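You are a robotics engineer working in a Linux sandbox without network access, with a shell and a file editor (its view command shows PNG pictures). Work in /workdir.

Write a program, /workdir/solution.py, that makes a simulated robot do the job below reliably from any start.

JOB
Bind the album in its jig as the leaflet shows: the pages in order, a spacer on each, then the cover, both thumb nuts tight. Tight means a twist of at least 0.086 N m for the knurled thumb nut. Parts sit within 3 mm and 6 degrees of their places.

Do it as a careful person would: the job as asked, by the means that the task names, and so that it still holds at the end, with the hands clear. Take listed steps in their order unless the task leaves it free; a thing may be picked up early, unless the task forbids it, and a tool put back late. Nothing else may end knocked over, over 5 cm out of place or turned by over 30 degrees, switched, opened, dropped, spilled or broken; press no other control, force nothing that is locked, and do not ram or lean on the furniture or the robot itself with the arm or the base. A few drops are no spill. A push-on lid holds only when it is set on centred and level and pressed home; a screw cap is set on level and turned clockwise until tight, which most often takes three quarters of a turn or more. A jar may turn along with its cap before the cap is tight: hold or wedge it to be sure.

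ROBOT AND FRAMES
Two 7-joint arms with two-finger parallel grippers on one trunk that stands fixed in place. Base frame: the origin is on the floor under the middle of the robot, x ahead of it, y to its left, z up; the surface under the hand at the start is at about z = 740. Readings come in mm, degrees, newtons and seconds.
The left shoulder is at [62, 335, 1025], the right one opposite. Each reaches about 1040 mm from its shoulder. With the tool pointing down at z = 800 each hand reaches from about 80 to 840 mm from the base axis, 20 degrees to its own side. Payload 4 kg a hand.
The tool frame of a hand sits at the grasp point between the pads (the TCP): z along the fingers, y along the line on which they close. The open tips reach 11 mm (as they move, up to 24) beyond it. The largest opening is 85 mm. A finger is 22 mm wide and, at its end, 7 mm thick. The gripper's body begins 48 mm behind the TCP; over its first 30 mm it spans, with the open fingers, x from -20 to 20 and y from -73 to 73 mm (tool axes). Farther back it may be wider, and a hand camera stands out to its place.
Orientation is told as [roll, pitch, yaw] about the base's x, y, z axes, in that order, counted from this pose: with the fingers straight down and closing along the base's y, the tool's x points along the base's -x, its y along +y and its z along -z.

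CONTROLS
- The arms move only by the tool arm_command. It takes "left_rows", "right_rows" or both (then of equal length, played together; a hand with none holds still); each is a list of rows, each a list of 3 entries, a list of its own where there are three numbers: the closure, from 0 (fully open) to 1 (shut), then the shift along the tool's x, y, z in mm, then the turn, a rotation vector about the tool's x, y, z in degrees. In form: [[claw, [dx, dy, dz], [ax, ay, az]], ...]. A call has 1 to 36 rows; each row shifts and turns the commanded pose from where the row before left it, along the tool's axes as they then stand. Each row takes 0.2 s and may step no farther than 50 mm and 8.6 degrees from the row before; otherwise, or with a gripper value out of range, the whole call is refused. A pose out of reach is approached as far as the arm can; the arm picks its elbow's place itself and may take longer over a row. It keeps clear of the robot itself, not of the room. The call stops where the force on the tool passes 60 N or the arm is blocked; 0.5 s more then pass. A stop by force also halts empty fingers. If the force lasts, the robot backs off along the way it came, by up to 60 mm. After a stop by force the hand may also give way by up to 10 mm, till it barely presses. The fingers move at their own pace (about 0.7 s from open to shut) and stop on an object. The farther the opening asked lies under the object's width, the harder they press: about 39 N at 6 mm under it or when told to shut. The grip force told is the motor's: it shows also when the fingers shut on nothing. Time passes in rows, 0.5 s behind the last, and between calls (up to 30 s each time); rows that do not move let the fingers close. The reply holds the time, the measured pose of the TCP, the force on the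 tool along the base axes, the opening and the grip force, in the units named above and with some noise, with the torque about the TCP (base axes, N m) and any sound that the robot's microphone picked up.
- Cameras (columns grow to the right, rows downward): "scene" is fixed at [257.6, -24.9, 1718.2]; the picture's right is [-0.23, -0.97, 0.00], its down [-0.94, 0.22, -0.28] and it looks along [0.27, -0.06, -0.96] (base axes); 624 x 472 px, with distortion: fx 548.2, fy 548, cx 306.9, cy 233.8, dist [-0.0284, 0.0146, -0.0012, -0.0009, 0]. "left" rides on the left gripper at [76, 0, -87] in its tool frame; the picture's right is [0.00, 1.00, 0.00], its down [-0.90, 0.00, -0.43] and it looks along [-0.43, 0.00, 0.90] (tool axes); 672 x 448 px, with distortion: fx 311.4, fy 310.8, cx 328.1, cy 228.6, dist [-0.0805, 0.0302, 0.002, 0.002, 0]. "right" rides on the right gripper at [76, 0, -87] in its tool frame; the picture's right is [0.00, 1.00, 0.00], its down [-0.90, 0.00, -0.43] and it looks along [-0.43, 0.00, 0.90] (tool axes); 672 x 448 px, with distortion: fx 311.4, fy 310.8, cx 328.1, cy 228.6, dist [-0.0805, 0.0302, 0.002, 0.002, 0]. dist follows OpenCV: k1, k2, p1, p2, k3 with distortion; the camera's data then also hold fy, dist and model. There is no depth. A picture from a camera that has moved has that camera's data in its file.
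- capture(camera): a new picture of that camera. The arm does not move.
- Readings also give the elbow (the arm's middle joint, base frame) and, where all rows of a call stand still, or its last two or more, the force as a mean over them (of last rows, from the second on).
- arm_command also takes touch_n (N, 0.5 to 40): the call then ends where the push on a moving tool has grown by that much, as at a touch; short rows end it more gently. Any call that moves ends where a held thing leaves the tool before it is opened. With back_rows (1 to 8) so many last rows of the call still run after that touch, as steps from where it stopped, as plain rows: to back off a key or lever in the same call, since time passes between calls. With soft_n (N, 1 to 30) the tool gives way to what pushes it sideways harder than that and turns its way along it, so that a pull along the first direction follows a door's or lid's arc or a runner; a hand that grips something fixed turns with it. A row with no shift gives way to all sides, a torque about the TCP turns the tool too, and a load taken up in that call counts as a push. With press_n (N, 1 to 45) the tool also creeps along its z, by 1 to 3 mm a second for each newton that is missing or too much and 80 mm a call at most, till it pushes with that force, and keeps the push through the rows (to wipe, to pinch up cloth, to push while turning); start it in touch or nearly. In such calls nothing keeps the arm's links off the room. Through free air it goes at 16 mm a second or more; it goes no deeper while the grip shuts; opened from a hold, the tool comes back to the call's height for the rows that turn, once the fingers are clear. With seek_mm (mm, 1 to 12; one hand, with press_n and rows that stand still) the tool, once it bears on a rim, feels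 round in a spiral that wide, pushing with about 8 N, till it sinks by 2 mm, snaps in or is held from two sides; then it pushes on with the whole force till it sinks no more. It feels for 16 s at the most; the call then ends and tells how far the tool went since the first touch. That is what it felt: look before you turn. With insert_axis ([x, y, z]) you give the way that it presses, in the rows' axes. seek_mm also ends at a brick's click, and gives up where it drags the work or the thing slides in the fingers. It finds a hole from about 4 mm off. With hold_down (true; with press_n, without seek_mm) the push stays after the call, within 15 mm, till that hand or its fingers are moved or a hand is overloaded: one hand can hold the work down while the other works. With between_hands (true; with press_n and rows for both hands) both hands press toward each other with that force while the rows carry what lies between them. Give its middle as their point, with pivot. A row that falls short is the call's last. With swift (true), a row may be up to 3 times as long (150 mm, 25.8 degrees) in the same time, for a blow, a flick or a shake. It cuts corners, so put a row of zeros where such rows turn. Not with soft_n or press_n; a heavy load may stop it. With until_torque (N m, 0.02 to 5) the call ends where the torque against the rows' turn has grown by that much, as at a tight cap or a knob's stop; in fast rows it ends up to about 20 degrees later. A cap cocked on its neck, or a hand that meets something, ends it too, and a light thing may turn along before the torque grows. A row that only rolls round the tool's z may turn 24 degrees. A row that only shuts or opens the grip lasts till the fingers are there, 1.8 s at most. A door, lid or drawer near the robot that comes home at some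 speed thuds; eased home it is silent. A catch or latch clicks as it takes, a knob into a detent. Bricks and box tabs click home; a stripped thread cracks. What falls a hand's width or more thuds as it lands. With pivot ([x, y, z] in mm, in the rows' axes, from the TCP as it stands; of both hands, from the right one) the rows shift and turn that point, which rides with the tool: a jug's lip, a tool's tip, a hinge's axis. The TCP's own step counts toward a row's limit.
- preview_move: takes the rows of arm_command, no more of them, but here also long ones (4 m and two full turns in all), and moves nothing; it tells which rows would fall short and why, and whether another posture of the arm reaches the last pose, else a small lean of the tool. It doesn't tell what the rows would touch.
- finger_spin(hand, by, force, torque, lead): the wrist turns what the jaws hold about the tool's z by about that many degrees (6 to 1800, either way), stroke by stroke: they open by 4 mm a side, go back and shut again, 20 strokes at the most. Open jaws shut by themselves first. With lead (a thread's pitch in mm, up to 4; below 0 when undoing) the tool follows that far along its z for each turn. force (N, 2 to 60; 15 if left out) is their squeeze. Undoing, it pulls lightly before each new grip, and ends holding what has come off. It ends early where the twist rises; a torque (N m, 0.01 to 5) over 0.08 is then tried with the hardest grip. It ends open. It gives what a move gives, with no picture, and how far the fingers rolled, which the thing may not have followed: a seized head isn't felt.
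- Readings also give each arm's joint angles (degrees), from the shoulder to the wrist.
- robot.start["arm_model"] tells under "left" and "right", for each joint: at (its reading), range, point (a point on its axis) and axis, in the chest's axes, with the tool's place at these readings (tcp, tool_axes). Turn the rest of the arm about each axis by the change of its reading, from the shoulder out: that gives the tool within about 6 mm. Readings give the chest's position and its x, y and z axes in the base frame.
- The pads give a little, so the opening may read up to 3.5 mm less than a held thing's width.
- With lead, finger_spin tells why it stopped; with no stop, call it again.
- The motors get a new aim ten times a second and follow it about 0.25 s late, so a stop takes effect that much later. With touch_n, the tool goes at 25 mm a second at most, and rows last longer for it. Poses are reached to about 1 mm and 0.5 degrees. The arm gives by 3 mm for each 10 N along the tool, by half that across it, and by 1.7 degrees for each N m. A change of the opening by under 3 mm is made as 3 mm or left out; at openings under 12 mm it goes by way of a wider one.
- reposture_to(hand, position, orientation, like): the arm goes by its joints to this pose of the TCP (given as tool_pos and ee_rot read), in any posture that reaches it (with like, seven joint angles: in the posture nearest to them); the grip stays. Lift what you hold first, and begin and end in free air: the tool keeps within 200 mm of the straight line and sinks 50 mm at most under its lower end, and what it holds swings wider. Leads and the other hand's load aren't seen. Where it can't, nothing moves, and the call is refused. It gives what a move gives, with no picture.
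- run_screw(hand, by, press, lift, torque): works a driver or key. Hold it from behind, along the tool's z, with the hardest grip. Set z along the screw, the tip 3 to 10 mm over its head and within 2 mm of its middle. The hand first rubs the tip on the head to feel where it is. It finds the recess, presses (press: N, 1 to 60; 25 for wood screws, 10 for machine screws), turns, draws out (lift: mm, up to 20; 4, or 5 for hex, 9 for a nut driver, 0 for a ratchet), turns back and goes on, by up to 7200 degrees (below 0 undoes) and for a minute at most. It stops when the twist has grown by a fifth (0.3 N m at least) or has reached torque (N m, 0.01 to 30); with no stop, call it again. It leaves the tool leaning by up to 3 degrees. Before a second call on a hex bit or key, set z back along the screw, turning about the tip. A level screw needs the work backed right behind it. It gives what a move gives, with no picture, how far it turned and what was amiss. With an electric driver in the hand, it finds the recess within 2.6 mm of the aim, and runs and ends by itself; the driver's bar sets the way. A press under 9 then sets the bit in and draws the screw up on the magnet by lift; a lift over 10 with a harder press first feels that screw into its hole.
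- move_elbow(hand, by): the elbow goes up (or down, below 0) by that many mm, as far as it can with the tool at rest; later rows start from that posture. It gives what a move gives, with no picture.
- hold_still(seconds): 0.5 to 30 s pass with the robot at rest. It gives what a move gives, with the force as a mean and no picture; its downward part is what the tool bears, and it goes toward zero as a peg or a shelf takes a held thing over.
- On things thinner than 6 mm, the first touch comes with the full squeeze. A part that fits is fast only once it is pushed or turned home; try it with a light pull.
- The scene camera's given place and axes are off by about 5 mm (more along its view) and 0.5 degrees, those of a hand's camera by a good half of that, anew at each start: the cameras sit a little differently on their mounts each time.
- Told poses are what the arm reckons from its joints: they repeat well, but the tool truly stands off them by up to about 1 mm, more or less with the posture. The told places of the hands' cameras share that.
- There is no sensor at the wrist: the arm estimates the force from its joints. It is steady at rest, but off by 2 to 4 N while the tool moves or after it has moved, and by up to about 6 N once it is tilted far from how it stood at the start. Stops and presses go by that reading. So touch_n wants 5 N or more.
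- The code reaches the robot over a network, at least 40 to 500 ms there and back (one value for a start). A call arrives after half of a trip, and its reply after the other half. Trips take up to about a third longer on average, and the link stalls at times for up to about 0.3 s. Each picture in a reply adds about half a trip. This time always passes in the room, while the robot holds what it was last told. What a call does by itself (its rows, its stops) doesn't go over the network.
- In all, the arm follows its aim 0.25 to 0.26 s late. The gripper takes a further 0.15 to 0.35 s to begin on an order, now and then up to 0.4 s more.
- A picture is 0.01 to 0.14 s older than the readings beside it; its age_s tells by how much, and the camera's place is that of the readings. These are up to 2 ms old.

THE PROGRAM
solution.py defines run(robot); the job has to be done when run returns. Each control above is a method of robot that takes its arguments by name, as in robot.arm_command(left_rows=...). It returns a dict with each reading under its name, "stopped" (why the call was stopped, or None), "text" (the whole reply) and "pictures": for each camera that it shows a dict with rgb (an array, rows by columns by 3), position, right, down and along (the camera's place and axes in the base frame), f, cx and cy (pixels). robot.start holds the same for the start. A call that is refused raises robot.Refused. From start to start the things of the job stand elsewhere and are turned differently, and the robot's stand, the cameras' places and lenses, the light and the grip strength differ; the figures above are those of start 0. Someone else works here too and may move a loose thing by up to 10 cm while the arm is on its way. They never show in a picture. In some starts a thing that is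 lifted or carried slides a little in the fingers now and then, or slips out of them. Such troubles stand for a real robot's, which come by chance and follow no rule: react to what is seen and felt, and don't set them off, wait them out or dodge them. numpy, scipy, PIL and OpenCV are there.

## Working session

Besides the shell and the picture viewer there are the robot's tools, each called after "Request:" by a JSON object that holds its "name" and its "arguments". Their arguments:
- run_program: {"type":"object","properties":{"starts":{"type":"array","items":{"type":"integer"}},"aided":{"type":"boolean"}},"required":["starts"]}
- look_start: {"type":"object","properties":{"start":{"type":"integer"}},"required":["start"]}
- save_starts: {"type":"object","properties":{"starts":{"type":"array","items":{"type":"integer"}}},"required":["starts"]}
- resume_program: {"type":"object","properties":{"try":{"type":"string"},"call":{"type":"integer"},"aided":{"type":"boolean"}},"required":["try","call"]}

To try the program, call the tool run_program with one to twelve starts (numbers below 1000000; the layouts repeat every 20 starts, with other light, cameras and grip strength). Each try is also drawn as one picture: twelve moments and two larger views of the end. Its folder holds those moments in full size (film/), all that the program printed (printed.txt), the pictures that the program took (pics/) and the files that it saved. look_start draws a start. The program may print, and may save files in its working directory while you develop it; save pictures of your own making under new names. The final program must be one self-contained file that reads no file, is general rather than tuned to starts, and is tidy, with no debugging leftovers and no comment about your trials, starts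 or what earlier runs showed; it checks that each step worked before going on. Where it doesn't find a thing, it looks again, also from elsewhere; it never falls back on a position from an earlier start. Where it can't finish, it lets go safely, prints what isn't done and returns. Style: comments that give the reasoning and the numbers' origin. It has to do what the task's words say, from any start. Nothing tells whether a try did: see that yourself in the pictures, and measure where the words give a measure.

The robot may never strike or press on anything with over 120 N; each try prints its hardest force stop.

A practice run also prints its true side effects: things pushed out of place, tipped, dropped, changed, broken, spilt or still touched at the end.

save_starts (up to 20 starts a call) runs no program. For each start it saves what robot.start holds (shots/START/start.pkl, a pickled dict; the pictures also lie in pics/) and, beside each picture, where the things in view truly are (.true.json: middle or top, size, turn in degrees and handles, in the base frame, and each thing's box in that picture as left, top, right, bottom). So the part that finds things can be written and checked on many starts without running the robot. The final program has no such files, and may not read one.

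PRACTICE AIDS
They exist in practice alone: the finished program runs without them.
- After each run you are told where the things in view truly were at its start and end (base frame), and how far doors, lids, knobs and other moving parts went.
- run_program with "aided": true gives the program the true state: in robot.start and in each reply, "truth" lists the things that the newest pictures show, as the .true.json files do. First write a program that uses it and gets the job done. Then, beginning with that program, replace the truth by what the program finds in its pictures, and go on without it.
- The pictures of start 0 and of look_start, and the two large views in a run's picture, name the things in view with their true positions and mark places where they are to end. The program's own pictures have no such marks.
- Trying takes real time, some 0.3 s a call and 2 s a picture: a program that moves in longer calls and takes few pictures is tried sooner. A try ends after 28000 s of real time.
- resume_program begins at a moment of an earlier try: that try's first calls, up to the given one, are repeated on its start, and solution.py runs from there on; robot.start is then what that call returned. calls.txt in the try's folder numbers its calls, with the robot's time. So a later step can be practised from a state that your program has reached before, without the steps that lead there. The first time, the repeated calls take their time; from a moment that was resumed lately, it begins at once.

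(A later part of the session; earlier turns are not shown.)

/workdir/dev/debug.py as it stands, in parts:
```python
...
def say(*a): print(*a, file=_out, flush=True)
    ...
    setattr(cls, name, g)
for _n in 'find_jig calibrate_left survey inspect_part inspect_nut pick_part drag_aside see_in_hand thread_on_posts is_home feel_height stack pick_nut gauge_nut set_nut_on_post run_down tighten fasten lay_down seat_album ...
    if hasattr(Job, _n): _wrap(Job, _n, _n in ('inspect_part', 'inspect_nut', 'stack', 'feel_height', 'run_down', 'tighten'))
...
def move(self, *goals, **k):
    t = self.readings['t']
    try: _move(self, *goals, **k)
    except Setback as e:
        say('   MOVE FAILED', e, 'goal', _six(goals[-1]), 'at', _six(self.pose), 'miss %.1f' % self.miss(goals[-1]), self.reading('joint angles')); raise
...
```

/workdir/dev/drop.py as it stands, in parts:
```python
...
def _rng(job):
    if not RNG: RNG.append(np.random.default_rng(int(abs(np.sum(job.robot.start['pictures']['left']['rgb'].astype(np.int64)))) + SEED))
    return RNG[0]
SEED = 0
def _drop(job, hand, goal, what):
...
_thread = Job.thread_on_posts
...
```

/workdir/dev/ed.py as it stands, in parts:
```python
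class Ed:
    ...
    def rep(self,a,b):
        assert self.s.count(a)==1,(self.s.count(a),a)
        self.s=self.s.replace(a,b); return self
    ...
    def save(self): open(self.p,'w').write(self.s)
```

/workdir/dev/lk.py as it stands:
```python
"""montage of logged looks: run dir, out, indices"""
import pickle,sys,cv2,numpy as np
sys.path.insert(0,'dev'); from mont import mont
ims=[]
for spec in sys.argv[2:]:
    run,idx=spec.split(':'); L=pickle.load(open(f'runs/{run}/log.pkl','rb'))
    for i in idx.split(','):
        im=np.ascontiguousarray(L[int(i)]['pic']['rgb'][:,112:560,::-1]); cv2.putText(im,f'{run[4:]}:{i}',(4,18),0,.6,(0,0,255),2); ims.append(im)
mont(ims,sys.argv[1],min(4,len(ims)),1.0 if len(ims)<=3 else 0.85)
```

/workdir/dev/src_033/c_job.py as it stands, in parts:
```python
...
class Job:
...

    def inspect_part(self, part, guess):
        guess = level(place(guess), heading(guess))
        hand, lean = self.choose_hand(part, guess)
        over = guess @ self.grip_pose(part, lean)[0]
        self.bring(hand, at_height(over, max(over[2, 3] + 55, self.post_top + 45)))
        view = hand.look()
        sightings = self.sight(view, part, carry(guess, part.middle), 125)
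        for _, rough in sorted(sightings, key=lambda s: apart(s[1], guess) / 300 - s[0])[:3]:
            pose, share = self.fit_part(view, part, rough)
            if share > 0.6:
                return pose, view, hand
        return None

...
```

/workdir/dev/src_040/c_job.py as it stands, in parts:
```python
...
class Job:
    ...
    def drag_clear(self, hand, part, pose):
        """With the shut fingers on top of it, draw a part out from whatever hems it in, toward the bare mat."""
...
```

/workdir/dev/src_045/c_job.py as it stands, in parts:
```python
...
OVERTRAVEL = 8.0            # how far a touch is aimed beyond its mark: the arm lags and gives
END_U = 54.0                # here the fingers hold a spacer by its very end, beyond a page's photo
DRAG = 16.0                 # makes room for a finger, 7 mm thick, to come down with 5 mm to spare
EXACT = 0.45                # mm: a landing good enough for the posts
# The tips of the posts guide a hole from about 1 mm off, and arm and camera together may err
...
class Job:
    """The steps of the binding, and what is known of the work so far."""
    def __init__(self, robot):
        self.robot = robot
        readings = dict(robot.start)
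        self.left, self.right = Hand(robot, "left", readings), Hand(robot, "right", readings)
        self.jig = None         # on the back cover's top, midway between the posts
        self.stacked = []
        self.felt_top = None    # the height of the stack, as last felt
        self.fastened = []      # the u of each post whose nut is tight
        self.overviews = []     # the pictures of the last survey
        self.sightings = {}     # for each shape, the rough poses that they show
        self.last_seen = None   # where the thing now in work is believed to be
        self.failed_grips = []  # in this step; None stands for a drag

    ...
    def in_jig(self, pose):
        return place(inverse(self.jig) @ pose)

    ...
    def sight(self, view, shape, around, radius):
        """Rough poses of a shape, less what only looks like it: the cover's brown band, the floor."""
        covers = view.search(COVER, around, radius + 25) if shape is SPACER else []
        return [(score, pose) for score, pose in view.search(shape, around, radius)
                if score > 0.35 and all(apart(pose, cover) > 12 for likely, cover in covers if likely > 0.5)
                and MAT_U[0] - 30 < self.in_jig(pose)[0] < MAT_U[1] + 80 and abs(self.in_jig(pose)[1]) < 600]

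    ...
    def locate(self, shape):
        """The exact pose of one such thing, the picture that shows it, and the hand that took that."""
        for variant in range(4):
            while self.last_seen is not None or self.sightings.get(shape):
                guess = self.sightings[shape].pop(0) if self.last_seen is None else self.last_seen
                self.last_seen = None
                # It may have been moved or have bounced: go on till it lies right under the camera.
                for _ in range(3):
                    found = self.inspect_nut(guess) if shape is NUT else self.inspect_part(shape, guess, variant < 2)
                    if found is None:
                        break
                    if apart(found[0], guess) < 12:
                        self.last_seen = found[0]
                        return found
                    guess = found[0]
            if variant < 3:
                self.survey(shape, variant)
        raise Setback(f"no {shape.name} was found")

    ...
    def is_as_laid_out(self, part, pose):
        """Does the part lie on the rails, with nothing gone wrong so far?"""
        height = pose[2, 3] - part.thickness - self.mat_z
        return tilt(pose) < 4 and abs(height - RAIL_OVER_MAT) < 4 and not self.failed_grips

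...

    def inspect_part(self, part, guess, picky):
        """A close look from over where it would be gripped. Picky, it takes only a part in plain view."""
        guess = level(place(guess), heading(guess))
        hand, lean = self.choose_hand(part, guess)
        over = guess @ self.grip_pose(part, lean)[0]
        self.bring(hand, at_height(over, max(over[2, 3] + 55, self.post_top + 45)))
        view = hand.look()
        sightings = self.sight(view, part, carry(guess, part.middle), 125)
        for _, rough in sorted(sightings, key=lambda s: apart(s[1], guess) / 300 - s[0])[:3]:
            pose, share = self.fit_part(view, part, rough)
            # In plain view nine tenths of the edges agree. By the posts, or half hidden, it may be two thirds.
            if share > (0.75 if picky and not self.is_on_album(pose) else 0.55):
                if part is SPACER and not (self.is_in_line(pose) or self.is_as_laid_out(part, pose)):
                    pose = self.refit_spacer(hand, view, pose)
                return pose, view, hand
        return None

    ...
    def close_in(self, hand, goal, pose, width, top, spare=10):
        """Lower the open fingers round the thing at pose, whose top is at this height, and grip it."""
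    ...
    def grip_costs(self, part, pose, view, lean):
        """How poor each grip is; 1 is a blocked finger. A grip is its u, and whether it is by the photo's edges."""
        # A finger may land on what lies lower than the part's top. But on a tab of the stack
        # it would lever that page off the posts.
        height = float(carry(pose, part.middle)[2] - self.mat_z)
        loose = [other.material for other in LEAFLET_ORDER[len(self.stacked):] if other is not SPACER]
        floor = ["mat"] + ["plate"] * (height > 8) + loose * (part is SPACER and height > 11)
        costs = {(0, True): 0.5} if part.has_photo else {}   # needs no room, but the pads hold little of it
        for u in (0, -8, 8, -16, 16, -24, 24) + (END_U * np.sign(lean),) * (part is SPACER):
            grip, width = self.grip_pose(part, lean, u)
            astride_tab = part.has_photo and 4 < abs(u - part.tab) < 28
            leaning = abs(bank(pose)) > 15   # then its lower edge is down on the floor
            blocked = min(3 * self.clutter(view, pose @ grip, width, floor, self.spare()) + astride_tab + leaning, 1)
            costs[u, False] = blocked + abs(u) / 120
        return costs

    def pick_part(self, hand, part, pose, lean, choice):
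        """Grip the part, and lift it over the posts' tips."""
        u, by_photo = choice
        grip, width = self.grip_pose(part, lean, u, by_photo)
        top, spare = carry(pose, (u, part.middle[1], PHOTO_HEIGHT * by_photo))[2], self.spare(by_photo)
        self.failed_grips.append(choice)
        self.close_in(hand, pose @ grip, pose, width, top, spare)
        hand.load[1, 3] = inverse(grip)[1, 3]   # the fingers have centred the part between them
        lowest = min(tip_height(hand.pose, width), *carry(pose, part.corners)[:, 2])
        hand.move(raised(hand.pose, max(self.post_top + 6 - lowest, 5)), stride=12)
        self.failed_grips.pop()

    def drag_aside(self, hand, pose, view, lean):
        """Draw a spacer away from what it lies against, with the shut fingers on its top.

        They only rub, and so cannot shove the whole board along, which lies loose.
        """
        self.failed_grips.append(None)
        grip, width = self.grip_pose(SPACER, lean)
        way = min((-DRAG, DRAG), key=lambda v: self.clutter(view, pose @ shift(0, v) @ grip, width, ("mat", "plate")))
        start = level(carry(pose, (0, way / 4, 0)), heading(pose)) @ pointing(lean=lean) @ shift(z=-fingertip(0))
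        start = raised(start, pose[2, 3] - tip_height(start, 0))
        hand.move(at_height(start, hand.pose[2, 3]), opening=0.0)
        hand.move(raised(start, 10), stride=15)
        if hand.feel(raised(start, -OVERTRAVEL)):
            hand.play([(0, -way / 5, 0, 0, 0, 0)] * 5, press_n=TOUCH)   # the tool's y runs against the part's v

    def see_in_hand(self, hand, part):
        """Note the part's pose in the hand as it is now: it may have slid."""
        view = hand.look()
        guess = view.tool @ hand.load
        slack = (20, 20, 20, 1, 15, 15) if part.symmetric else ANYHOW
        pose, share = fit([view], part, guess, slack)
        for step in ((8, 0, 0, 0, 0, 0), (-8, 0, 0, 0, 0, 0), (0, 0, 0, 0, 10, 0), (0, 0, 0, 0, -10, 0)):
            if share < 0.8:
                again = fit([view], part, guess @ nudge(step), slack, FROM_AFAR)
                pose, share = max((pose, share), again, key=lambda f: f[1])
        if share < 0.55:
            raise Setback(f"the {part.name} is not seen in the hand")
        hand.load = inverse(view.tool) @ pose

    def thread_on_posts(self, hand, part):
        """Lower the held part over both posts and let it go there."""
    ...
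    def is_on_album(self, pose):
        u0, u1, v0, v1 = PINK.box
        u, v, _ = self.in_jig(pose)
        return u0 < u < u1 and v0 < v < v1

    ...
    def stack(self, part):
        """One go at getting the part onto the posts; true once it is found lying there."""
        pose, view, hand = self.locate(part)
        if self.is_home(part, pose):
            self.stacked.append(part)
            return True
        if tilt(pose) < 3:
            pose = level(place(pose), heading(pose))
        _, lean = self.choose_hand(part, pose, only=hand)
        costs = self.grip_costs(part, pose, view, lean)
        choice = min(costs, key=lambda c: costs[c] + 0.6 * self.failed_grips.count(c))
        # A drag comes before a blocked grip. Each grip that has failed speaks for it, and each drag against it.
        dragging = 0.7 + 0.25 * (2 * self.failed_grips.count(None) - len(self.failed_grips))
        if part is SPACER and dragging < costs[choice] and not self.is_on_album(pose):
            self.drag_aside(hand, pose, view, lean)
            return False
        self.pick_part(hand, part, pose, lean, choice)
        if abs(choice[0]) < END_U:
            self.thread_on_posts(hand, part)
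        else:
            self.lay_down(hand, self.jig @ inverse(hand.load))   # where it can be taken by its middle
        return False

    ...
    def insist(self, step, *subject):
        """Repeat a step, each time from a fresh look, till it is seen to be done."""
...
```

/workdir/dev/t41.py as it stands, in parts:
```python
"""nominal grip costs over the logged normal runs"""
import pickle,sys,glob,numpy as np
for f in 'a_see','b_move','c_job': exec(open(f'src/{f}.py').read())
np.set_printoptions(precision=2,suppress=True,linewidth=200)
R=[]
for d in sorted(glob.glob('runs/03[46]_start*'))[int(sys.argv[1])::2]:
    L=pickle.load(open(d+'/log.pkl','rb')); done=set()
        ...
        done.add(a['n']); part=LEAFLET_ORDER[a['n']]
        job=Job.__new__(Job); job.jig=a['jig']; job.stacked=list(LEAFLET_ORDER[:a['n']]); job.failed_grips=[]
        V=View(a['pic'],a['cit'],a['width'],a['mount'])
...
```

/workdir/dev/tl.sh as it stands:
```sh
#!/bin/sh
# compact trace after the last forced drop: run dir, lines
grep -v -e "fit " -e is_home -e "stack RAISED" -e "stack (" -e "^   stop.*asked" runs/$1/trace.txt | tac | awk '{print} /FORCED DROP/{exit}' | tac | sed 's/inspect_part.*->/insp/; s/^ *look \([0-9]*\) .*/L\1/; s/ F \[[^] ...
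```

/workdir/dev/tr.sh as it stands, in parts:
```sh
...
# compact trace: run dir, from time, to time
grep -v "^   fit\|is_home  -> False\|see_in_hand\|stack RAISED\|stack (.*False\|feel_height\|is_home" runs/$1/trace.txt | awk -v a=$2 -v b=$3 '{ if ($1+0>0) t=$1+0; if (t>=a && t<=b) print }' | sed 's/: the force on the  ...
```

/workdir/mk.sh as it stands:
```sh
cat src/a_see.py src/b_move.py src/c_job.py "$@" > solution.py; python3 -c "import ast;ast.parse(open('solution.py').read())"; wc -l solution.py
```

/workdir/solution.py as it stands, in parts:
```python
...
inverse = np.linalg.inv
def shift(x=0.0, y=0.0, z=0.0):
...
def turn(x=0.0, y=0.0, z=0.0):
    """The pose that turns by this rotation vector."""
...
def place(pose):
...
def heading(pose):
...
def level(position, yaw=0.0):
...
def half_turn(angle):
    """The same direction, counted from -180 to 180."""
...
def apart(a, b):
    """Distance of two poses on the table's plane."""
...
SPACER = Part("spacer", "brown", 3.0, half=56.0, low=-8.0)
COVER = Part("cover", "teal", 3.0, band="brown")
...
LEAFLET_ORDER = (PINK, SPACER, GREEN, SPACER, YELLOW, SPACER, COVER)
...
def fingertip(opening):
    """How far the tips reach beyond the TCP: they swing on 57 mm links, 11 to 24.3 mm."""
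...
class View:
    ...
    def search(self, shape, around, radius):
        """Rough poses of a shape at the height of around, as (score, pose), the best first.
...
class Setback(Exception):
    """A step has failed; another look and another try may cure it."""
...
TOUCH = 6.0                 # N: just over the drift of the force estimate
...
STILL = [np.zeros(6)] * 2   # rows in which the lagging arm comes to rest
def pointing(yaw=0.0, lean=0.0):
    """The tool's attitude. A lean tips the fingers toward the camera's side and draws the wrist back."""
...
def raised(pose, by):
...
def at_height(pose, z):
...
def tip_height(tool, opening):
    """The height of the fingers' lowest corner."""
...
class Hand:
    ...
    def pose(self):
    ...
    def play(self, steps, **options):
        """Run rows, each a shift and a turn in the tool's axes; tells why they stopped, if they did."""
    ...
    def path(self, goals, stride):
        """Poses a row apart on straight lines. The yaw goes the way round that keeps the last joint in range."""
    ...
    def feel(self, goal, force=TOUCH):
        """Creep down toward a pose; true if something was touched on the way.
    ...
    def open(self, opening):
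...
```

```bash
cd /workdir && python3 - <<'E'
import sys; sys.path.insert(0,'dev')
from ed import Ed
e=Ed('src/c_job.py')
s=open('src/c_job.py').read()
a=s.index("    def drag_aside(self"); b=s.index("    def see_in_hand(self")
e.rep(s[a:b],'''    def drag_clear(self, hand, pose, lean):
        """With the shut fingers on its top, draw a spacer toward the bare front of the mat.

        What hems it in runs the same way. Across that, the fingers would shove the board, which lies loose.
        """
        self.failed_grips.append(None)
        start = level(place(pose), heading(pose)) @ pointing(lean=lean) @ shift(z=-fingertip(0))
        start = raised(start, pose[2, 3] - tip_height(start, 0))
        hand.move(at_height(start, hand.pose[2, 3]), opening=0.0)
        hand.move(raised(start, 10), stride=15)
        if hand.feel(raised(start, -OVERTRAVEL - 4)):
            way = -DRAG * hand.pose[:3, :3].T @ self.jig[:3, 0]
            hand.play([np.r_[way / 10, 0, 0, 0]] * 10, press_n=TOUCH)
            self.last_seen = shift(*-DRAG / 2 * self.jig[:3, 0]) @ pose

''')
e.rep('''DRAG = 16.0                 # makes room for a finger, 7 mm thick, to come down with 5 mm to spare
''','''DRAG = 35.0                 # the fingers slip by about half of this, and so stay on the spacer
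''')
e.rep('''        if part is SPACER and dragging < costs[choice] and not self.is_on_album(pose):
            self.drag_aside(hand, pose, view, lean)
            return False
        self.pick_part(hand, part, pose, lean, choice)
        if abs(choice[0]) < END_U:
            self.thread_on_posts(hand, part)
''','''        in_row = abs(self.in_jig(pose)[0]) < 100 and not self.is_on_album(pose)
        if part is SPACER and in_row and dragging < costs[choice]:
            self.drag_clear(hand, pose, lean)
            return False
        self.pick_part(hand, part, pose, lean, choice)
        if abs(choice[0]) < END_U:
            self.thread_on_posts(hand, part)
            self.failed_grips.pop()
''')
e.rep('''        hand.move(raised(hand.pose, max(self.post_top + 6 - lowest, 5)), stride=12)
        self.failed_grips.pop()
''','''        hand.move(raised(hand.pose, max(self.post_top + 6 - lowest, 5)), stride=12)
''')
e.rep('''        self.failed_grips.append(choice)
        self.close_in(hand, pose @ grip''','''        self.failed_grips.append(choice)   # till the part is on the posts
        self.close_in(hand, pose @ grip''')
e.rep('''        costs = {(0, True): 0.5} if part.has_photo else {}   # needs no room, but the pads hold little of it
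''','''        # The pads hold little of a photo. But that grip needs no room, and catches nothing under a fallen page.
        costs = {(0, True): 0.5 * self.is_as_laid_out(part, pose)} if part.has_photo else {}
''')
# last resort: the band
e.rep('''        self.last_seen = None   # where''','''        self.picky = True       # false when a search has failed twice: doubtful sightings then count too
        self.last_seen = None   # where''')
e.rep('''        """Rough poses of a shape, less what only looks like it: the cover's brown band, the floor."""
        covers = view.search(COVER, around, radius + 25) if shape is SPACER else []
''','''        """Rough poses of a shape, less what only looks like it: the floor, and the cover's brown band."""
        # A spacer that is found nowhere else may have fallen onto that band.
        covers = view.search(COVER, around, radius + 25) if shape is SPACER and self.picky else []
''')
e.rep('''        for variant in range(4):
            while self.last_seen''','''        for variant in range(4):
            self.picky = variant < 2
            while self.last_seen''')
e.rep("self.inspect_part(shape, guess, variant < 2)","self.inspect_part(shape, guess)")
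e.rep('''    def inspect_part(self, part, guess, picky):
        """A close look from over where it would be gripped. Picky, it takes only a part in plain view."""''','''    def inspect_part(self, part, guess):
        """A close look from over where it would be gripped."""''')
e.rep("(0.75 if picky and not","(0.75 if self.picky and not")
e.save()
E
sed -i 's/pick_part drag_aside see_in_hand/pick_part drag_clear see_in_hand/' dev/debug.py
sed -i 's/job.failed_grips=\[\]/job.failed_grips=[]; job.picky=True/' dev/t41.py
cat > dev/drop2.py <<'E'

# ======== repeated forced drops of the first two spacers (development only)
class Stuck(Exception): pass
CYCLES = 5
STATE = dict(n={}, tries=0, v0={}, log=[])
_print = print
def print(*a, **k):
    if 'file' in k: _print(*a, **k)
def thread(self, hand, part):
    key = len(self.stacked)
    if part is SPACER and STATE['n'].get(key, 0) < CYCLES:
        STATE['n'][key] = STATE['n'].get(key, 0) + 1
        self.see_in_hand(hand, part)
        v0 = STATE['v0'].setdefault(key, self.in_jig(hand.pose @ hand.load)[1])
        r = _rng(self)
        v = np.sign(v0) * r.uniform(0, min(abs(v0), 200))
        spot = at_height(self.jig @ shift(r.normal(0, 2), v) @ turn(z=r.normal(0, 1)), self.post_top + 8 + part.thickness)
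        if abs(half_turn(heading(hand.pose @ hand.load) - heading(spot))) > 90: spot = spot @ turn(z=180)
        hand.move(spot @ inverse(hand.load), stride=35)
        say('   FORCED DROP spacer v %.0f' % v)
        if STATE['log']: STATE['log'][-1] += ':%d' % STATE['tries']
        STATE['log'].append('%.0f' % v); STATE['tries'] = 0
        load = hand.load; hand.load = None; hand.asked = 24; hand.play(STILL); hand.load = load
        self.failed_grips[:] = self.failed_grips[-1:]
        raise Setback('forced drop')
    return _thread(self, hand, part)
Job.thread_on_posts = thread
_withdraw = Job.withdraw
def withdraw(self):
    STATE['tries'] += 1
    if STATE['tries'] == 21: raise Stuck()
    _withdraw(self)
Job.withdraw = withdraw
TRIES = 200
def bind(self):
    try:
        self.insist(self.find_jig); self.insist(self.calibrate_left)
        for part in LEAFLET_ORDER[:6]:
            if part is not SPACER and STATE['log']: STATE['log'][-1] += ':%d |' % STATE['tries']
            STATE['tries'] = 0
            if len(self.stacked) == 5: STATE['n'][5] = CYCLES
            self.insist(self.stack, part)
        _print('OK', *STATE['log'])
    except Stuck:
        _print('STUCK', len(self.stacked), *STATE['log'])
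Job.bind = bind
E
sh mk.sh; python3 dev/lint.py solution.py; sh mk.sh dev/debug.py dev/drop.py dev/drop2.py; cp -r src dev/src_046
```

```text
1442 solution.py
['run', '__init__', '__init__', '__init__', '__init__', '__init__']
1601 solution.py
```

Request:
{"name": "run_program", "arguments": {"starts": [0,1,2,3,4,5,6,7], "aided": true}}

```text
start 0: the program ran to its end; ended at 800 s after 528 calls; force stops 0; side effects: none; picture: runs/046_start0/film.png
truly, at the start (base frame, mm): pink album page middle [520.0, -302.0, 760.0], turned -88.0 degrees; spacer strip middle [520.0, 117.0, 759.0], turned -90.0 degrees; green album page middle [520.0, 191.0, 760.0], turned -92.0 degrees; spacer strip middle [520.0, 270.0, 759.0], turned -90.0 degrees; yellow album page middle [520.0, 44.0, 760.0], turned -89.0 degrees; spacer strip middle [520.0, -378.0, 759.0], turned -90.0 degrees; front cover middle [520.0, -205.0, 759.0], turned -91.0 degrees; knurled thumb nut middle [380.0, 63.0, 754.0], turned 29.0 degrees; knurled thumb nut middle [434.0, -274.0, 754.0], turned 7.0 degrees; back cover middle [520.0, -80.0, 771.0], turned -90.0 degrees; album project board middle [480.0, -80.0, 750.0], turned -90.0 degrees
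truly, at the end (base frame, mm): pink album page middle [521.0, -83.0, 762.0], turned -90.0 degrees; green album page middle [521.0, -82.0, 767.0], turned -90.0 degrees; spacer strip middle [521.0, -60.0, 773.0], turned -90.0 degrees; yellow album page middle [521.0, -83.0, 772.0], turned -90.0 degrees; front cover middle [520.0, -205.0, 759.0], turned -91.0 degrees; knurled thumb nut middle [380.0, 63.0, 754.0], turned 29.0 degrees; knurled thumb nut middle [434.0, -274.0, 754.0], turned 7.0 degrees
OK 160:1 151:2 56:13 89:4 143:2 |:1 -181:3 -21:1 -192:1 -6:1 -19:2 |

start 1: the program ran to its end; ended at 2280 s after 1162 calls; force stops 0; side effects: none; picture: runs/046_start1/film.png
truly, at the start (base frame, mm): pink album page middle [470.0, -302.0, 760.0], turned -88.0 degrees; spacer strip middle [470.0, 117.0, 759.0], turned -90.0 degrees; green album page middle [470.0, 191.0, 760.0], turned -92.0 degrees; spacer strip middle [470.0, 270.0, 759.0], turned -90.0 degrees; yellow album page middle [470.0, 44.0, 760.0], turned -89.0 degrees; spacer strip middle [470.0, -378.0, 759.0], turned -90.0 degrees; front cover middle [470.0, -205.0, 759.0], turned -91.0 degrees; knurled thumb nut middle [351.0, -121.0, 754.0], turned 127.0 degrees; knurled thumb nut middle [384.0, -345.0, 754.0], turned -26.0 degrees; back cover middle [470.0, -80.0, 771.0], turned -90.0 degrees; album project board middle [430.0, -80.0, 750.0], turned -90.0 degrees; album leaflet middle [732.0, -90.0, 873.0], turned -94.0 degrees
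truly, at the end (base frame, mm): pink album page middle [469.0, -83.0, 762.0], turned -89.0 degrees; spacer strip middle [470.0, -61.0, 764.0], turned -90.0 degrees; green album page middle [470.0, -82.0, 767.0], turned -90.0 degrees; spacer strip middle [431.0, -205.0, 761.0], turned -87.0 degrees; yellow album page middle [470.0, -83.0, 772.0], turned -90.0 degrees; front cover middle [439.0, -208.0, 759.0], turned -88.0 degrees; knurled thumb nut middle [349.0, -113.0, 754.0], turned 129.0 degrees; knurled thumb nut middle [384.0, -345.0, 754.0], turned -26.0 degrees
STUCK 5 14:4 50:12 162:1 39:1 1:1 |:1 -191:1 -117:1 -140:8 -81:16 -68:2 |

start 2: the program ran to its end; ended at 1084 s after 666 calls; force stops 0; side effects: none; picture: runs/046_start2/film.png
truly, at the start (base frame, mm): pink album page middle [620.0, -352.0, 760.0], turned -88.0 degrees; spacer strip middle [620.0, 67.0, 759.0], turned -90.0 degrees; green album page middle [620.0, 141.0, 760.0], turned -92.0 degrees; spacer strip middle [620.0, 220.0, 759.0], turned -90.0 degrees; yellow album page middle [620.0, -6.0, 760.0], turned -89.0 degrees; spacer strip middle [620.0, -428.0, 759.0], turned -90.0 degrees; front cover middle [620.0, -255.0, 759.0], turned -91.0 degrees; knurled thumb nut middle [461.0, -55.0, 754.0], turned -172.0 degrees; knurled thumb nut middle [688.0, -479.0, 754.0], turned 35.0 degrees; album project board middle [580.0, -130.0, 750.0], turned -90.0 degrees; back cover middle [620.0, -130.0, 771.0], turned -90.0 degrees
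truly, at the end (base frame, mm): pink album page middle [620.0, -135.0, 762.0], turned -91.0 degrees; spacer strip middle [598.0, -94.0, 760.0], turned -90.0 degrees; green album page middle [620.0, 141.0, 760.0], turned -92.0 degrees; spacer strip middle [620.0, -112.0, 763.0], turned -90.0 degrees; yellow album page middle [620.0, -2.0, 760.0], turned -89.0 degrees; spacer strip middle [620.0, -112.0, 766.0], turned -90.0 degrees; front cover middle [620.0, -255.0, 759.0], turned -91.0 degrees; knurled thumb nut middle [461.0, -55.0, 754.0], turned -172.0 degrees; knurled thumb nut middle [688.0, -479.0, 754.0], turned 35.0 degrees
STUCK 1 20:9 141:1 8:4 7:2 56

start 3: the program ran to its end; ended at 849 s after 533 calls; force stops 0; side effects: none; picture: runs/046_start3/film.png
truly, at the start (base frame, mm): pink album page middle [520.0, -352.0, 760.0], turned -88.0 degrees; spacer strip middle [520.0, 67.0, 759.0], turned -90.0 degrees; green album page middle [520.0, 141.0, 760.0], turned -92.0 degrees; spacer strip middle [520.0, 220.0, 759.0], turned -90.0 degrees; yellow album page middle [520.0, -6.0, 760.0], turned -89.0 degrees; spacer strip middle [520.0, -428.0, 759.0], turned -90.0 degrees; front cover middle [520.0, -255.0, 759.0], turned -91.0 degrees; knurled thumb nut middle [435.0, -356.0, 754.0], turned -171.0 degrees; knurled thumb nut middle [400.0, -427.0, 754.0], turned 98.0 degrees; back cover middle [520.0, -130.0, 771.0], turned -90.0 degrees; album project board middle [480.0, -130.0, 750.0], turned -90.0 degrees; album leaflet middle [834.0, -123.0, 873.0], turned -77.0 degrees
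truly, at the end (base frame, mm): pink album page middle [520.0, -134.0, 762.0], turned -90.0 degrees; spacer strip middle [520.0, -111.0, 763.0], turned 89.0 degrees; green album page middle [520.0, -134.0, 767.0], turned -90.0 degrees; spacer strip middle [520.0, -111.0, 773.0], turned -90.0 degrees; yellow album page middle [520.0, -135.0, 772.0], turned -90.0 degrees; front cover middle [520.0, -254.0, 759.0], turned -88.0 degrees; knurled thumb nut middle [435.0, -356.0, 754.0], turned -171.0 degrees; knurled thumb nut middle [400.0, -427.0, 754.0], turned 98.0 degrees
OK 62:1 157:1 67:3 71:9 122:5 |:1 -42:1 -187:1 -112:4 -66:5 -40:2 |

start 4: the program ran to its end; ended at 629 s after 362 calls; force stops 0; side effects: none; picture: runs/046_start4/film.png
truly, at the start (base frame, mm): pink album page middle [520.0, -352.0, 760.0], turned -88.0 degrees; spacer strip middle [520.0, 67.0, 759.0], turned -90.0 degrees; green album page middle [520.0, 141.0, 760.0], turned -92.0 degrees; spacer strip middle [520.0, 220.0, 759.0], turned -90.0 degrees; yellow album page middle [520.0, -6.0, 760.0], turned -89.0 degrees; spacer strip middle [520.0, -428.0, 759.0], turned -90.0 degrees; front cover middle [520.0, -255.0, 759.0], turned -91.0 degrees; knurled thumb nut middle [358.0, -245.0, 754.0], turned -23.0 degrees; knurled thumb nut middle [335.0, -360.0, 754.0], turned -172.0 degrees; back cover middle [520.0, -130.0, 771.0], turned -90.0 degrees; album project board middle [480.0, -130.0, 750.0], turned -90.0 degrees
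truly, at the end (base frame, mm): pink album page middle [519.0, -134.0, 762.0], turned -90.0 degrees; spacer strip middle [519.0, -112.0, 763.0], turned -90.0 degrees; green album page middle [519.0, -135.0, 767.0], turned -90.0 degrees; spacer strip middle [519.0, -112.0, 773.0], turned -90.0 degrees; yellow album page middle [519.0, -134.0, 772.0], turned -90.0 degrees; front cover middle [487.0, -254.0, 759.0], turned -91.0 degrees; knurled thumb nut middle [358.0, -245.0, 754.0], turned -23.0 degrees; knurled thumb nut middle [335.0, -360.0, 754.0], turned -172.0 degrees
OK 137:2 174:1 104:3 172:1 73:2 |:1 -166:4 -38:1 -77:1 -0:1 |

start 5: the program ran to its end; ended at 1113 s after 771 calls; force stops 0; side effects: none; picture: runs/046_start5/film.png
truly, at the start (base frame, mm): pink album page middle [670.0, -402.0, 760.0], turned -88.0 degrees; spacer strip middle [670.0, 17.0, 759.0], turned -90.0 degrees; green album page middle [670.0, 91.0, 760.0], turned -92.0 degrees; spacer strip middle [670.0, 170.0, 759.0], turned -90.0 degrees; yellow album page middle [670.0, -56.0, 760.0], turned -89.0 degrees; spacer strip middle [670.0, -478.0, 759.0], turned -90.0 degrees; front cover middle [670.0, -305.0, 759.0], turned -91.0 degrees; knurled thumb nut middle [530.0, -264.0, 754.0], turned 6.0 degrees; knurled thumb nut middle [552.0, -69.0, 754.0], turned 53.0 degrees; album project board middle [630.0, -180.0, 750.0], turned -90.0 degrees; back cover middle [670.0, -180.0, 771.0], turned -90.0 degrees
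truly, at the end (base frame, mm): pink album page middle [670.0, -185.0, 762.0], turned -90.0 degrees; green album page middle [671.0, -185.0, 767.0], turned -90.0 degrees; spacer strip middle [670.0, -161.0, 768.0], turned -90.0 degrees; yellow album page middle [670.0, -184.0, 772.0], turned -90.0 degrees; spacer strip middle [670.0, -161.0, 773.0], turned 90.0 degrees; front cover middle [624.0, -305.0, 757.0], turned -89.0 degrees; knurled thumb nut middle [530.0, -264.0, 754.0], turned 6.0 degrees; knurled thumb nut middle [552.0, -69.0, 754.0], turned 53.0 degrees
OK 155:1 48:16 109:3 143:1 44:4 |:1 -87:11 -55:1 -174:4 -39:1 -47:2 |

start 6: the program ran to its end; ended at 931 s after 582 calls; force stops 0; side effects: none; picture: runs/046_start6/film.png
truly, at the start (base frame, mm): pink album page middle [670.0, -302.0, 760.0], turned -88.0 degrees; spacer strip middle [670.0, 117.0, 759.0], turned -90.0 degrees; green album page middle [670.0, 191.0, 760.0], turned -92.0 degrees; spacer strip middle [670.0, 270.0, 759.0], turned -90.0 degrees; yellow album page middle [670.0, 44.0, 760.0], turned -89.0 degrees; spacer strip middle [670.0, -378.0, 759.0], turned -90.0 degrees; front cover middle [670.0, -205.0, 759.0], turned -91.0 degrees; knurled thumb nut middle [583.0, 78.0, 754.0], turned -156.0 degrees; knurled thumb nut middle [501.0, -237.0, 754.0], turned -41.0 degrees; album project board middle [630.0, -80.0, 750.0], turned -90.0 degrees; back cover middle [670.0, -80.0, 771.0], turned -90.0 degrees
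truly, at the end (base frame, mm): pink album page middle [671.0, -83.0, 762.0], turned -90.0 degrees; green album page middle [671.0, -84.0, 767.0], turned -90.0 degrees; spacer strip middle [671.0, -61.0, 768.0], turned -90.0 degrees; yellow album page middle [671.0, -83.0, 772.0], turned -90.0 degrees; spacer strip middle [671.0, -60.0, 773.0], turned -90.0 degrees; front cover middle [629.0, -203.0, 758.0], turned -93.0 degrees; knurled thumb nut middle [556.0, 80.0, 754.0], turned -170.0 degrees; knurled thumb nut middle [501.0, -237.0, 754.0], turned -41.0 degrees
OK 174:1 175:1 102:4 164:1 132:3 |:1 -89:15 -34:1 -154:3 -40:1 -196:2 |

start 7: the program ran to its end; ended at 1815 s after 1320 calls; force stops 0; side effects: none; picture: runs/046_start7/film.png
truly, at the start (base frame, mm): pink album page middle [520.0, -352.0, 760.0], turned -88.0 degrees; spacer strip middle [520.0, 67.0, 759.0], turned -90.0 degrees; green album page middle [520.0, 141.0, 760.0], turned -92.0 degrees; spacer strip middle [520.0, 220.0, 759.0], turned -90.0 degrees; yellow album page middle [520.0, -6.0, 760.0], turned -89.0 degrees; spacer strip middle [520.0, -428.0, 759.0], turned -90.0 degrees; front cover middle [520.0, -255.0, 759.0], turned -91.0 degrees; knurled thumb nut middle [396.0, -187.0, 754.0], turned 61.0 degrees; knurled thumb nut middle [330.0, -267.0, 754.0], turned -122.0 degrees; back cover middle [520.0, -130.0, 771.0], turned -90.0 degrees; album project board middle [480.0, -130.0, 750.0], turned -90.0 degrees; album leaflet middle [818.0, -237.0, 873.0], turned -90.0 degrees
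truly, at the end (base frame, mm): pink album page middle [518.0, -133.0, 762.0], turned -90.0 degrees; spacer strip middle [518.0, -111.0, 773.0], turned -90.0 degrees; green album page middle [518.0, -134.0, 767.0], turned -90.0 degrees; yellow album page middle [517.0, -133.0, 772.0], turned -90.0 degrees; front cover middle [500.0, -252.0, 759.0], turned -90.0 degrees; knurled thumb nut middle [394.0, -187.0, 754.0], turned 61.0 degrees; knurled thumb nut middle [328.0, -267.0, 754.0], turned -121.0 degrees
OK 64:9 45:1 161:1 0:1 20:6 |:1 73:8 19:4 133:3 26:5 185:3 |
```

```bash
cd /workdir; echo == 2; sh dev/tl.sh 046_start2 200 | head -24; echo == 1; grep -v -e "fit " -e is_home -e "stack RAISED" -e "^   stop.*asked" runs/046_start1/trace.txt | tac | awk '{print} /FORCED DROP spacer v -81/{exit}' | tac | sed 's/inspect_part.*->/insp/; s/^ *look \([0-9]*\) .*/L\1/; s/ F \[[^]]*\]//g; s/\(\.[0-9]\)[0-9]/\1/g; s/RAISED the fingers do not hold it/NOHOLD/; s/-> None//; s/\[.load.*//; s/stack (.*False//; s/costs \[\([^,]*\),.*/c\1/' | head -90 | tr '\n' ' ' | sed 's/  */ /g; s/ \(L[0-9]* L[0-9]* \)/\n\1/g' | cut -c1-200
```

```text
== 2
 FORCED DROP spacer v 56
L57 L58 447 insp ([614.5 -94.8 763.0 -17.0 -0.4 -0.8])
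L59 L60 452 insp ([622.4 -55.8 750.6 0. 0.2 -0.4])
L61 L62 457 insp ([614.4 -94.6 762.4 -20.1 -0.0 -0.7])
L63 L64 466 insp ([619.6 219.6 761.1 0. 0.1 -0.0]) costs [0.0, 0.2, 0.3, 1.1, 1.1, 1.2, 1.2, 0.5] GRIP tips [-5.7 -0.2 -4.3] w 20.1 -> 15.9 of 16.0 476 pick_part L65 476 see_in_hand L66 480 see_in_hand 487 thread_on_posts
L67 L68 499 insp ([614.4 -94.2 763.2 -21.7 -0.4 -0.3])
L69 L70 504 insp ([614.5 -93.9 762.1 -20.8 0.1 -0.1]) costs [1.0, 1.1, 1.1, 1.1, 1.1, 1.2, 1.2, 1.4] 512 drag_clear
L71 L72 520 insp ([622.4 -56.1 751.0 0. 0. -0.5])
L73 L74 524 insp ([622.2 -56.1 750.6 0. 0.3 -0.5]) costs [0.8, 0.8, 0.9, 0.9, 0.8, 1.2, 0.6, 0.5] 534 pick_part RAISED a finger came down on something
L75 L76 540 insp ([622.4 -56.1 751.0 0. 0.1 -0.5]) costs [0.8, 0.8, 1.0, 0.9, 0.9, 1.2, 0.7, 0.6] 550 drag_clear
L77 L78 557 insp ([606.1 -55.2 751.4 -0. -0.0 -0.2]) costs [0.7, 1.0, 0.5, 1.0, 0.4, 1.0, 0.4, 0.5] stop right stopped in row 2 (right hand): the held thing left the tool; the commanded pose is now the [618.6, -56.4, 776.7] [-0.8, -0.2, 2.4] [0.0, -0.2, -0.0] 
L79 L80 573 insp ([606.2 -60.6 750.8 -0. -0.2 -1.6]) costs [1.0, 1.1, 0.8, 1.1, 0.5, 1.1, 0.3, 0.5] 583 pick_part RAISED a finger came down on something
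L81 L82 589 insp ([606.4 -60.7 751.2 -0.0 -0.5 -1.6]) costs [1.0, 1.1, 0.8, 1.1, 0.5, 1.2, 0.3, 0.5] 598 drag_clear
L83 L84 605 insp ([588.7 -59.3 750.6 0. 0.0 -1.4]) costs [1.0, 1.1, 1.0, 1.1, 0.7, 1.1, 0.5, 0.5] 614 drag_clear
L85 L86 622 insp ([572.1 -58.1 751.4 0. 0.0 -1.1]) costs [1.0, 1.1, 1.1, 1.1, 0.8, 0.8, 0.6, 0.6] 632 drag_clear
L87 L88 639 insp ([554.5 -57.1 751.5 -0. -0.2 -0.8]) costs [1.0, 0.9, 0.9, 0.5, 0.7, 0.2, 0.6, 0.5] GRIP tips [-23. 0.3 -1.5] w 20.4 -> 15.9 of 16.0 650 pick_part L89 650 see_in_hand L90 652 see_in_hand 664 thread_on_posts L91 666 insp ([ 620.1 -111.9 767.9 0.

== 1
 FORCED DROP spacer v -81
L135 L136 928 insp ([ 465.7 -156.8 750.4 0. 0.1 -1.1 ])
L137 L138 932 insp ([ 465.8 -156.7 751.1 -0. -0.2 -1.0]) c0.5 941 drag_clear 941
L139 L140 949 insp ([ 447.7 -154.9 751.2 -0. -0.4 -0.6]) c1.0 959 drag_clear 959
L141 L142 966 insp ([ 430. -152.5 751.6 -0. -0.4 -0.3 ]) c0.7 972 pick_part RAISED a finger came down on something
L143 L144 978 insp ([ 430. -152.5 751.4 -0. -0.0 -0.3]) c0.7 988 drag_clear 988
L145 L146 996 insp ([ 412.0 -151.0 750.8 0. -0.0 0.0]) c0.5 1002 pick_part RAISED a finger came down on something
L147 L148 1008 insp ([ 412.0 -150.9 751.4 0. -0.3 0.0]) c0.4 1014 pick_part RAISED a finger came down on something
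L149 L150 1021 insp ([ 412.1 -151.0 751.0 -0. -0.2 -0.0]) c0.4 1030 drag_clear 1030
L151 L152 1038 insp ([ 395.3 -149.0 751.0 -0. 0.1 0.1 ]) c0.0 1044 pick_part RAISED a finger came down on something
L153 L154 1050 insp ([ 395.4 -149.3 750.7 0. -0.2 0.0]) c0.1 1058 pick_part RAISED a finger came down on something
L155 L156 1064 insp ([ 395.2 -149.1 751.2 0. -0.5 0.1]) c0.1 1074 drag_clear 1074
L157 L158 1081 insp ([ 378.2 -148. 751.3 -0. -0.4 -0.0]) c0.0 1087 pick_part RAISED a finger came down on something
L159 L160 1094 insp ([ 378.3 -147.9 751.9 0. -0.4 -0.0]) c0.0 1103 drag_clear 1103
L161 L162 1110 insp ([ 361.9 -147.3 751.6 -0.0 -0.5 -1.2 ]) c0.0 1116 pick_part RAISED a finger came down on something
L163 L164 1122 insp ([ 361.9 -147.5 751.1 -0. -0.3 -1.2]) c0.0 GRIP tips [2.9 0.5 3.6] w 20.5 -> 7.2 of 16.0 1132 pick_part NOHOLD
L165 L166 1140 insp ([ 361.7 -147.5 751.3 -0.0 -0.5 -1.2 ]) c0.0 GRIP tips [-5.8 0.6 3.5] w 20.0 -> 8.5 of 16.0 1149 pick_part NOHOLD
L167 L168 1157 insp ([ 361.7 -147.4 751.4 -0. -0.2 -1.2]) 
```

```bash
cd /workdir && grep -v -e "fit " -e is_home -e "stack RAISED" -e "^   stop.*asked" runs/046_start1/trace.txt | awk '/stack \(yellow page\) -> True/{f=1} f' | sed 's/inspect_part.*->/insp/; s/^ *look \([0-9]*\) .*/L\1/; s/ F \[[^]]*\]//g; s/\(\.[0-9]\)[0-9]/\1/g; s/RAISED the fingers do not hold it/NOHOLD/; s/-> None//; s/\[.load.*//; s/stack (.*False//; s/costs \[\([^,]*\),.*/c\1/' | head -70 | tr '\n' ' ' | sed 's/  */ /g; s/ \(L[0-9]* L[0-9]* \)/\n\1/g' | cut -c1-200; echo; echo == 7; grep -c "see_in_hand" runs/046_start7/trace.txt;  grep -v -e "fit " -e is_home -e "stack RAISED" -e "^   stop.*asked" -e look runs/046_start7/trace.txt | grep -e FORCED -e thread_on -e drag_clear -e "MOVE" -e "True$" | cut -c1-60 | tr '\n' ' ' | sed 's/  */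 /g; s/-> None//g; s/FORCED DROP spacer/\nDROP/g'
```

```text
1251 stack (yellow page) -> True L179 1254 insp None
L180 L181 1263 survey L182 1270 insp None
L183 L184 1279 survey L185 1284 insp None
L186 L187 1293 survey L188 1298 insp None
L189 L190 1307 survey L191 1313 insp None
L192 L193 1322 survey L194 1327 insp None
L195 L196 1336 survey
L197 L198 1343 insp ([ 450.8 -293.4 770.5 26.7 -41.9 -73.9])
L199 L200 1350 insp ([ 438.9 -214.2 782.3 -0.0 -17.2 3.8])
L201 L202 1356 insp ([ 435.8 -203.8 763.4 0.3 -10.2 3.3]) c1.0 1366 drag_clear 1366 L203 1378 insp None
L204 L205 1386 survey L206 1392 insp None
L207 L208 1401 survey L209 1406 insp None L210 1411 insp None
L211 L212 1420 survey L213 1424 insp None
L214 L215 1434 survey L216 1440 insp None
L217 L218 1449 survey 

== 7
92
48 find_jig -> True 60 calibrate_left -> True 102 thread_on_posts  112 stack (pink page) -> True 
DROP v 64 152 drag_clear  178 drag_clear  202 drag_clear  227 drag_clear  
DROP v 45 
DROP v 161 
DROP v 0 
DROP v 20 330 drag_clear  347 drag_clear  362 drag_clear  474 thread_on_posts  509 stack (spacer) -> True 614 thread_on_posts  622 stack (green page) -> True 
DROP v 73 718 drag_clear  863 drag_clear  941 drag_clear  956 drag_clear  980 drag_clear  
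DROP v 19 1013 drag_clear  1044 drag_clear  1058 drag_clear  
DROP v 133 1092 drag_clear  
DROP v 26 1161 drag_clear  1176 drag_clear  1191 drag_clear  
DROP v 185 1341 thread_on_posts RAISED the spacer does not go over the 1450 thread_on_posts  1458 stack (spacer) -> True 1573 thread_on_posts  1581 stack (yellow page) -> True 1613 drag_clear  1637 drag_clear  1662 drag_clear  1687 drag_clear  1799 thread_on_posts  1807 stack (spacer) -> True 
```

```bash
cd /workdir && python3 dev/lk.py pics/f46.png 046_start1:179,182,201,203; awk '/stack \(yellow page\) -> True/{f=1} f' runs/046_start1/trace.txt | head -12 | cut -c1-100; echo; awk '/DROP spacer v 20/{f=1} f' runs/046_start7/trace.txt | grep -v -e "fit " -e look -e is_home | sed 's/stopped in row.*asked; the c* *//; s/inspect_part.*->/insp/' | head -22 | cut -c1-130
```

```text
1251 stack (yellow page) -> True
   look 179 right [24, 30, 6, 112, -4, 38, -16]
   fit spacer [ 433.64 -300.04  731.55   19.47  -38.03  -74.87] 0.65
   fit spacer [ 433.67 -300.03  731.6    19.62  -37.88  -75.07] 0.65
   fit spacer [ 440.73 -295.82  747.71   21.42  -39.95  -73.81] 0.63
   fit spacer [ 438.03 -295.76  741.11   11.15  -44.4   -64.34] 0.60
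   fit spacer [ 389.61 -375.41  631.04    9.19  -18.16  -85.72] 0.59
   fit spacer [ 389.89 -379.77  631.78    9.07  -18.63  -85.42] 0.58
   fit spacer [ 436.24 -294.7   737.08    8.01  -45.99  -61.11] 0.56
   fit spacer [ 438.81 -296.57  743.24   16.76  -42.08  -69.41] 0.61
   fit spacer [ 383.49 -329.4   616.44    7.84  -13.61  -87.46] 0.60
   fit spacer [ 444.18 -293.86  755.66   24.95  -39.26  -76.18] 0.64

   FORCED DROP spacer v 20
314 stack RAISED forced drop
321 insp ([519.94 -88.24 761.4    0.     0.28  -0.25])
   costs [1.0, 1.1, 1.1, 1.1, 1.1, 1.2, 1.2, 1.4]
   stop right [514.5, -88.5, 787.8] [1.3, -0.1, 2.1] [0.03, 0.0, 0.07] 0.0
330 drag_clear  -> None
330 stack (spacer) -> False
336 insp ([515.29 -89.17 761.8   -8.39   0.38   0.91])
339 insp ([515.46 -89.2  761.59 -10.03   0.54   0.9 ])
   costs [1.0, 1.1, 1.1, 1.1, 1.1, 1.2, 1.2, 1.4]
   stop right [511.1, -89.3, 787.7] [1.4, -0.2, 1.5] [-0.09, 0.13, 0.03] 0.0
347 drag_clear  -> None
347 stack (spacer) -> False
353 insp ([509.6  -90.34 761.96  -9.69   0.36   2.07])
   costs [1.0, 1.1, 1.1, 1.1, 1.1, 1.2, 1.2, 1.4]
   stop right [505.5, -89.4, 788.0] [-0.4, -0.1, 0.8] [0.02, -0.15, 0.03] 0.0
362 drag_clear  -> None
362 stack (spacer) -> False
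368 insp ([507.62 -90.38 761.93  -9.41   0.33   1.94])
371 insp ([507.72 -90.24 762.37  -8.21   0.09   1.94])
   costs [1.0, 1.1, 1.1, 1.1, 1.1, 1.2, 1.2, 1.4]
   stop right [496.2, -88.5, 785.6] [0.5, -0.4, 0.9] [-0.1, -0.05, -0.05] 19.5
```

View /workdir/pics/f46.png

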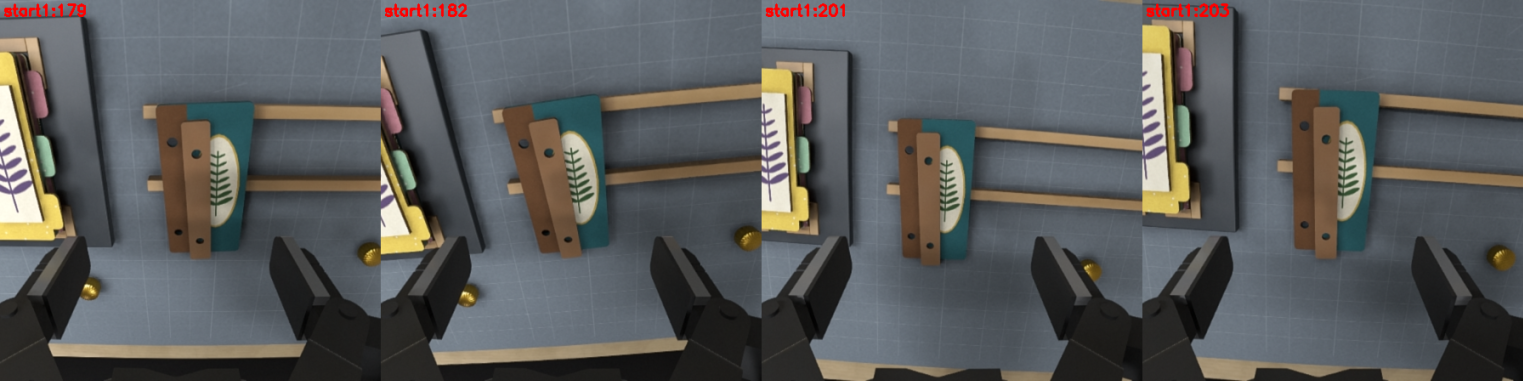

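```bash
cd /workdir && python3 - <<'E'
import sys; sys.path.insert(0,'dev')
from ed import Ed
e=Ed('src/c_job.py')
e.rep('''        for _, rough in sorted(sightings, key=lambda s: apart(s[1], guess) / 300 - s[0])[:3]:
''','''        # One right where it is expected comes first, as a second spacer may lie beside it.
        sightings.sort(key=lambda s: (apart(s[1], guess) > 6, apart(s[1], guess) / 300 - s[0]))
        for _, rough in sightings[:3]:
''')
e.rep('''        loose = [other.material for other in LEAFLET_ORDER[len(self.stacked):] if other is not SPACER]
''','''        loose = [other.material for other in LEAFLET_ORDER[len(self.stacked):]]
''')
e.save()
E
grep -n "def grip_costs" -A18 src/c_job.py; sh mk.sh; python3 dev/lint.py solution.py; sh mk.sh dev/debug.py dev/drop.py; sed -i 's/^SEED = 0/SEED = 1/' solution.py; cp -r src dev/src_047
```

```text
316:    def grip_costs(self, part, pose, view, lean):
317-        """How poor each grip is; 1 is a blocked finger. A grip is its u, and whether it is by the photo's edges."""
318-        # A finger may land on what lies lower than the part's top. But on a tab of the stack
319-        # it would lever that page off the posts.
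320-        height = float(carry(pose, part.middle)[2] - self.mat_z)
321-        loose = [other.material for other in LEAFLET_ORDER[len(self.stacked):]]
322-        floor = ["mat"] + ["plate"] * (height > 8) + loose * (part is SPACER and height > 11)
323-        # The pads hold little of a photo. But that grip needs no room, and catches nothing under a fallen page.
324-        costs = {(0, True): 0.5 * self.is_as_laid_out(part, pose)} if part.has_photo else {}
325-        for u in (0, -8, 8, -16, 16, -24, 24) + (END_U * np.sign(lean),) * (part is SPACER):
326-            grip, width = self.grip_pose(part, lean, u)
327-            astride_tab = part.has_photo and 4 < abs(u - part.tab) < 28
328-            leaning = abs(bank(pose)) > 15   # then its lower edge is down on the floor
329-            blocked = min(3 * self.clutter(view, pose @ grip, width, floor, self.spare()) + astride_tab + leaning, 1)
330-            costs[u, False] = blocked + abs(u) / 120
331-        return costs
332-
333-    def pick_part(self, hand, part, pose, lean, choice):
334-        """Grip the part, and lift it over the posts' tips."""
1444 solution.py
['run', '__init__', '__init__', '__init__', '__init__', '__init__']
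1557 solution.py
```

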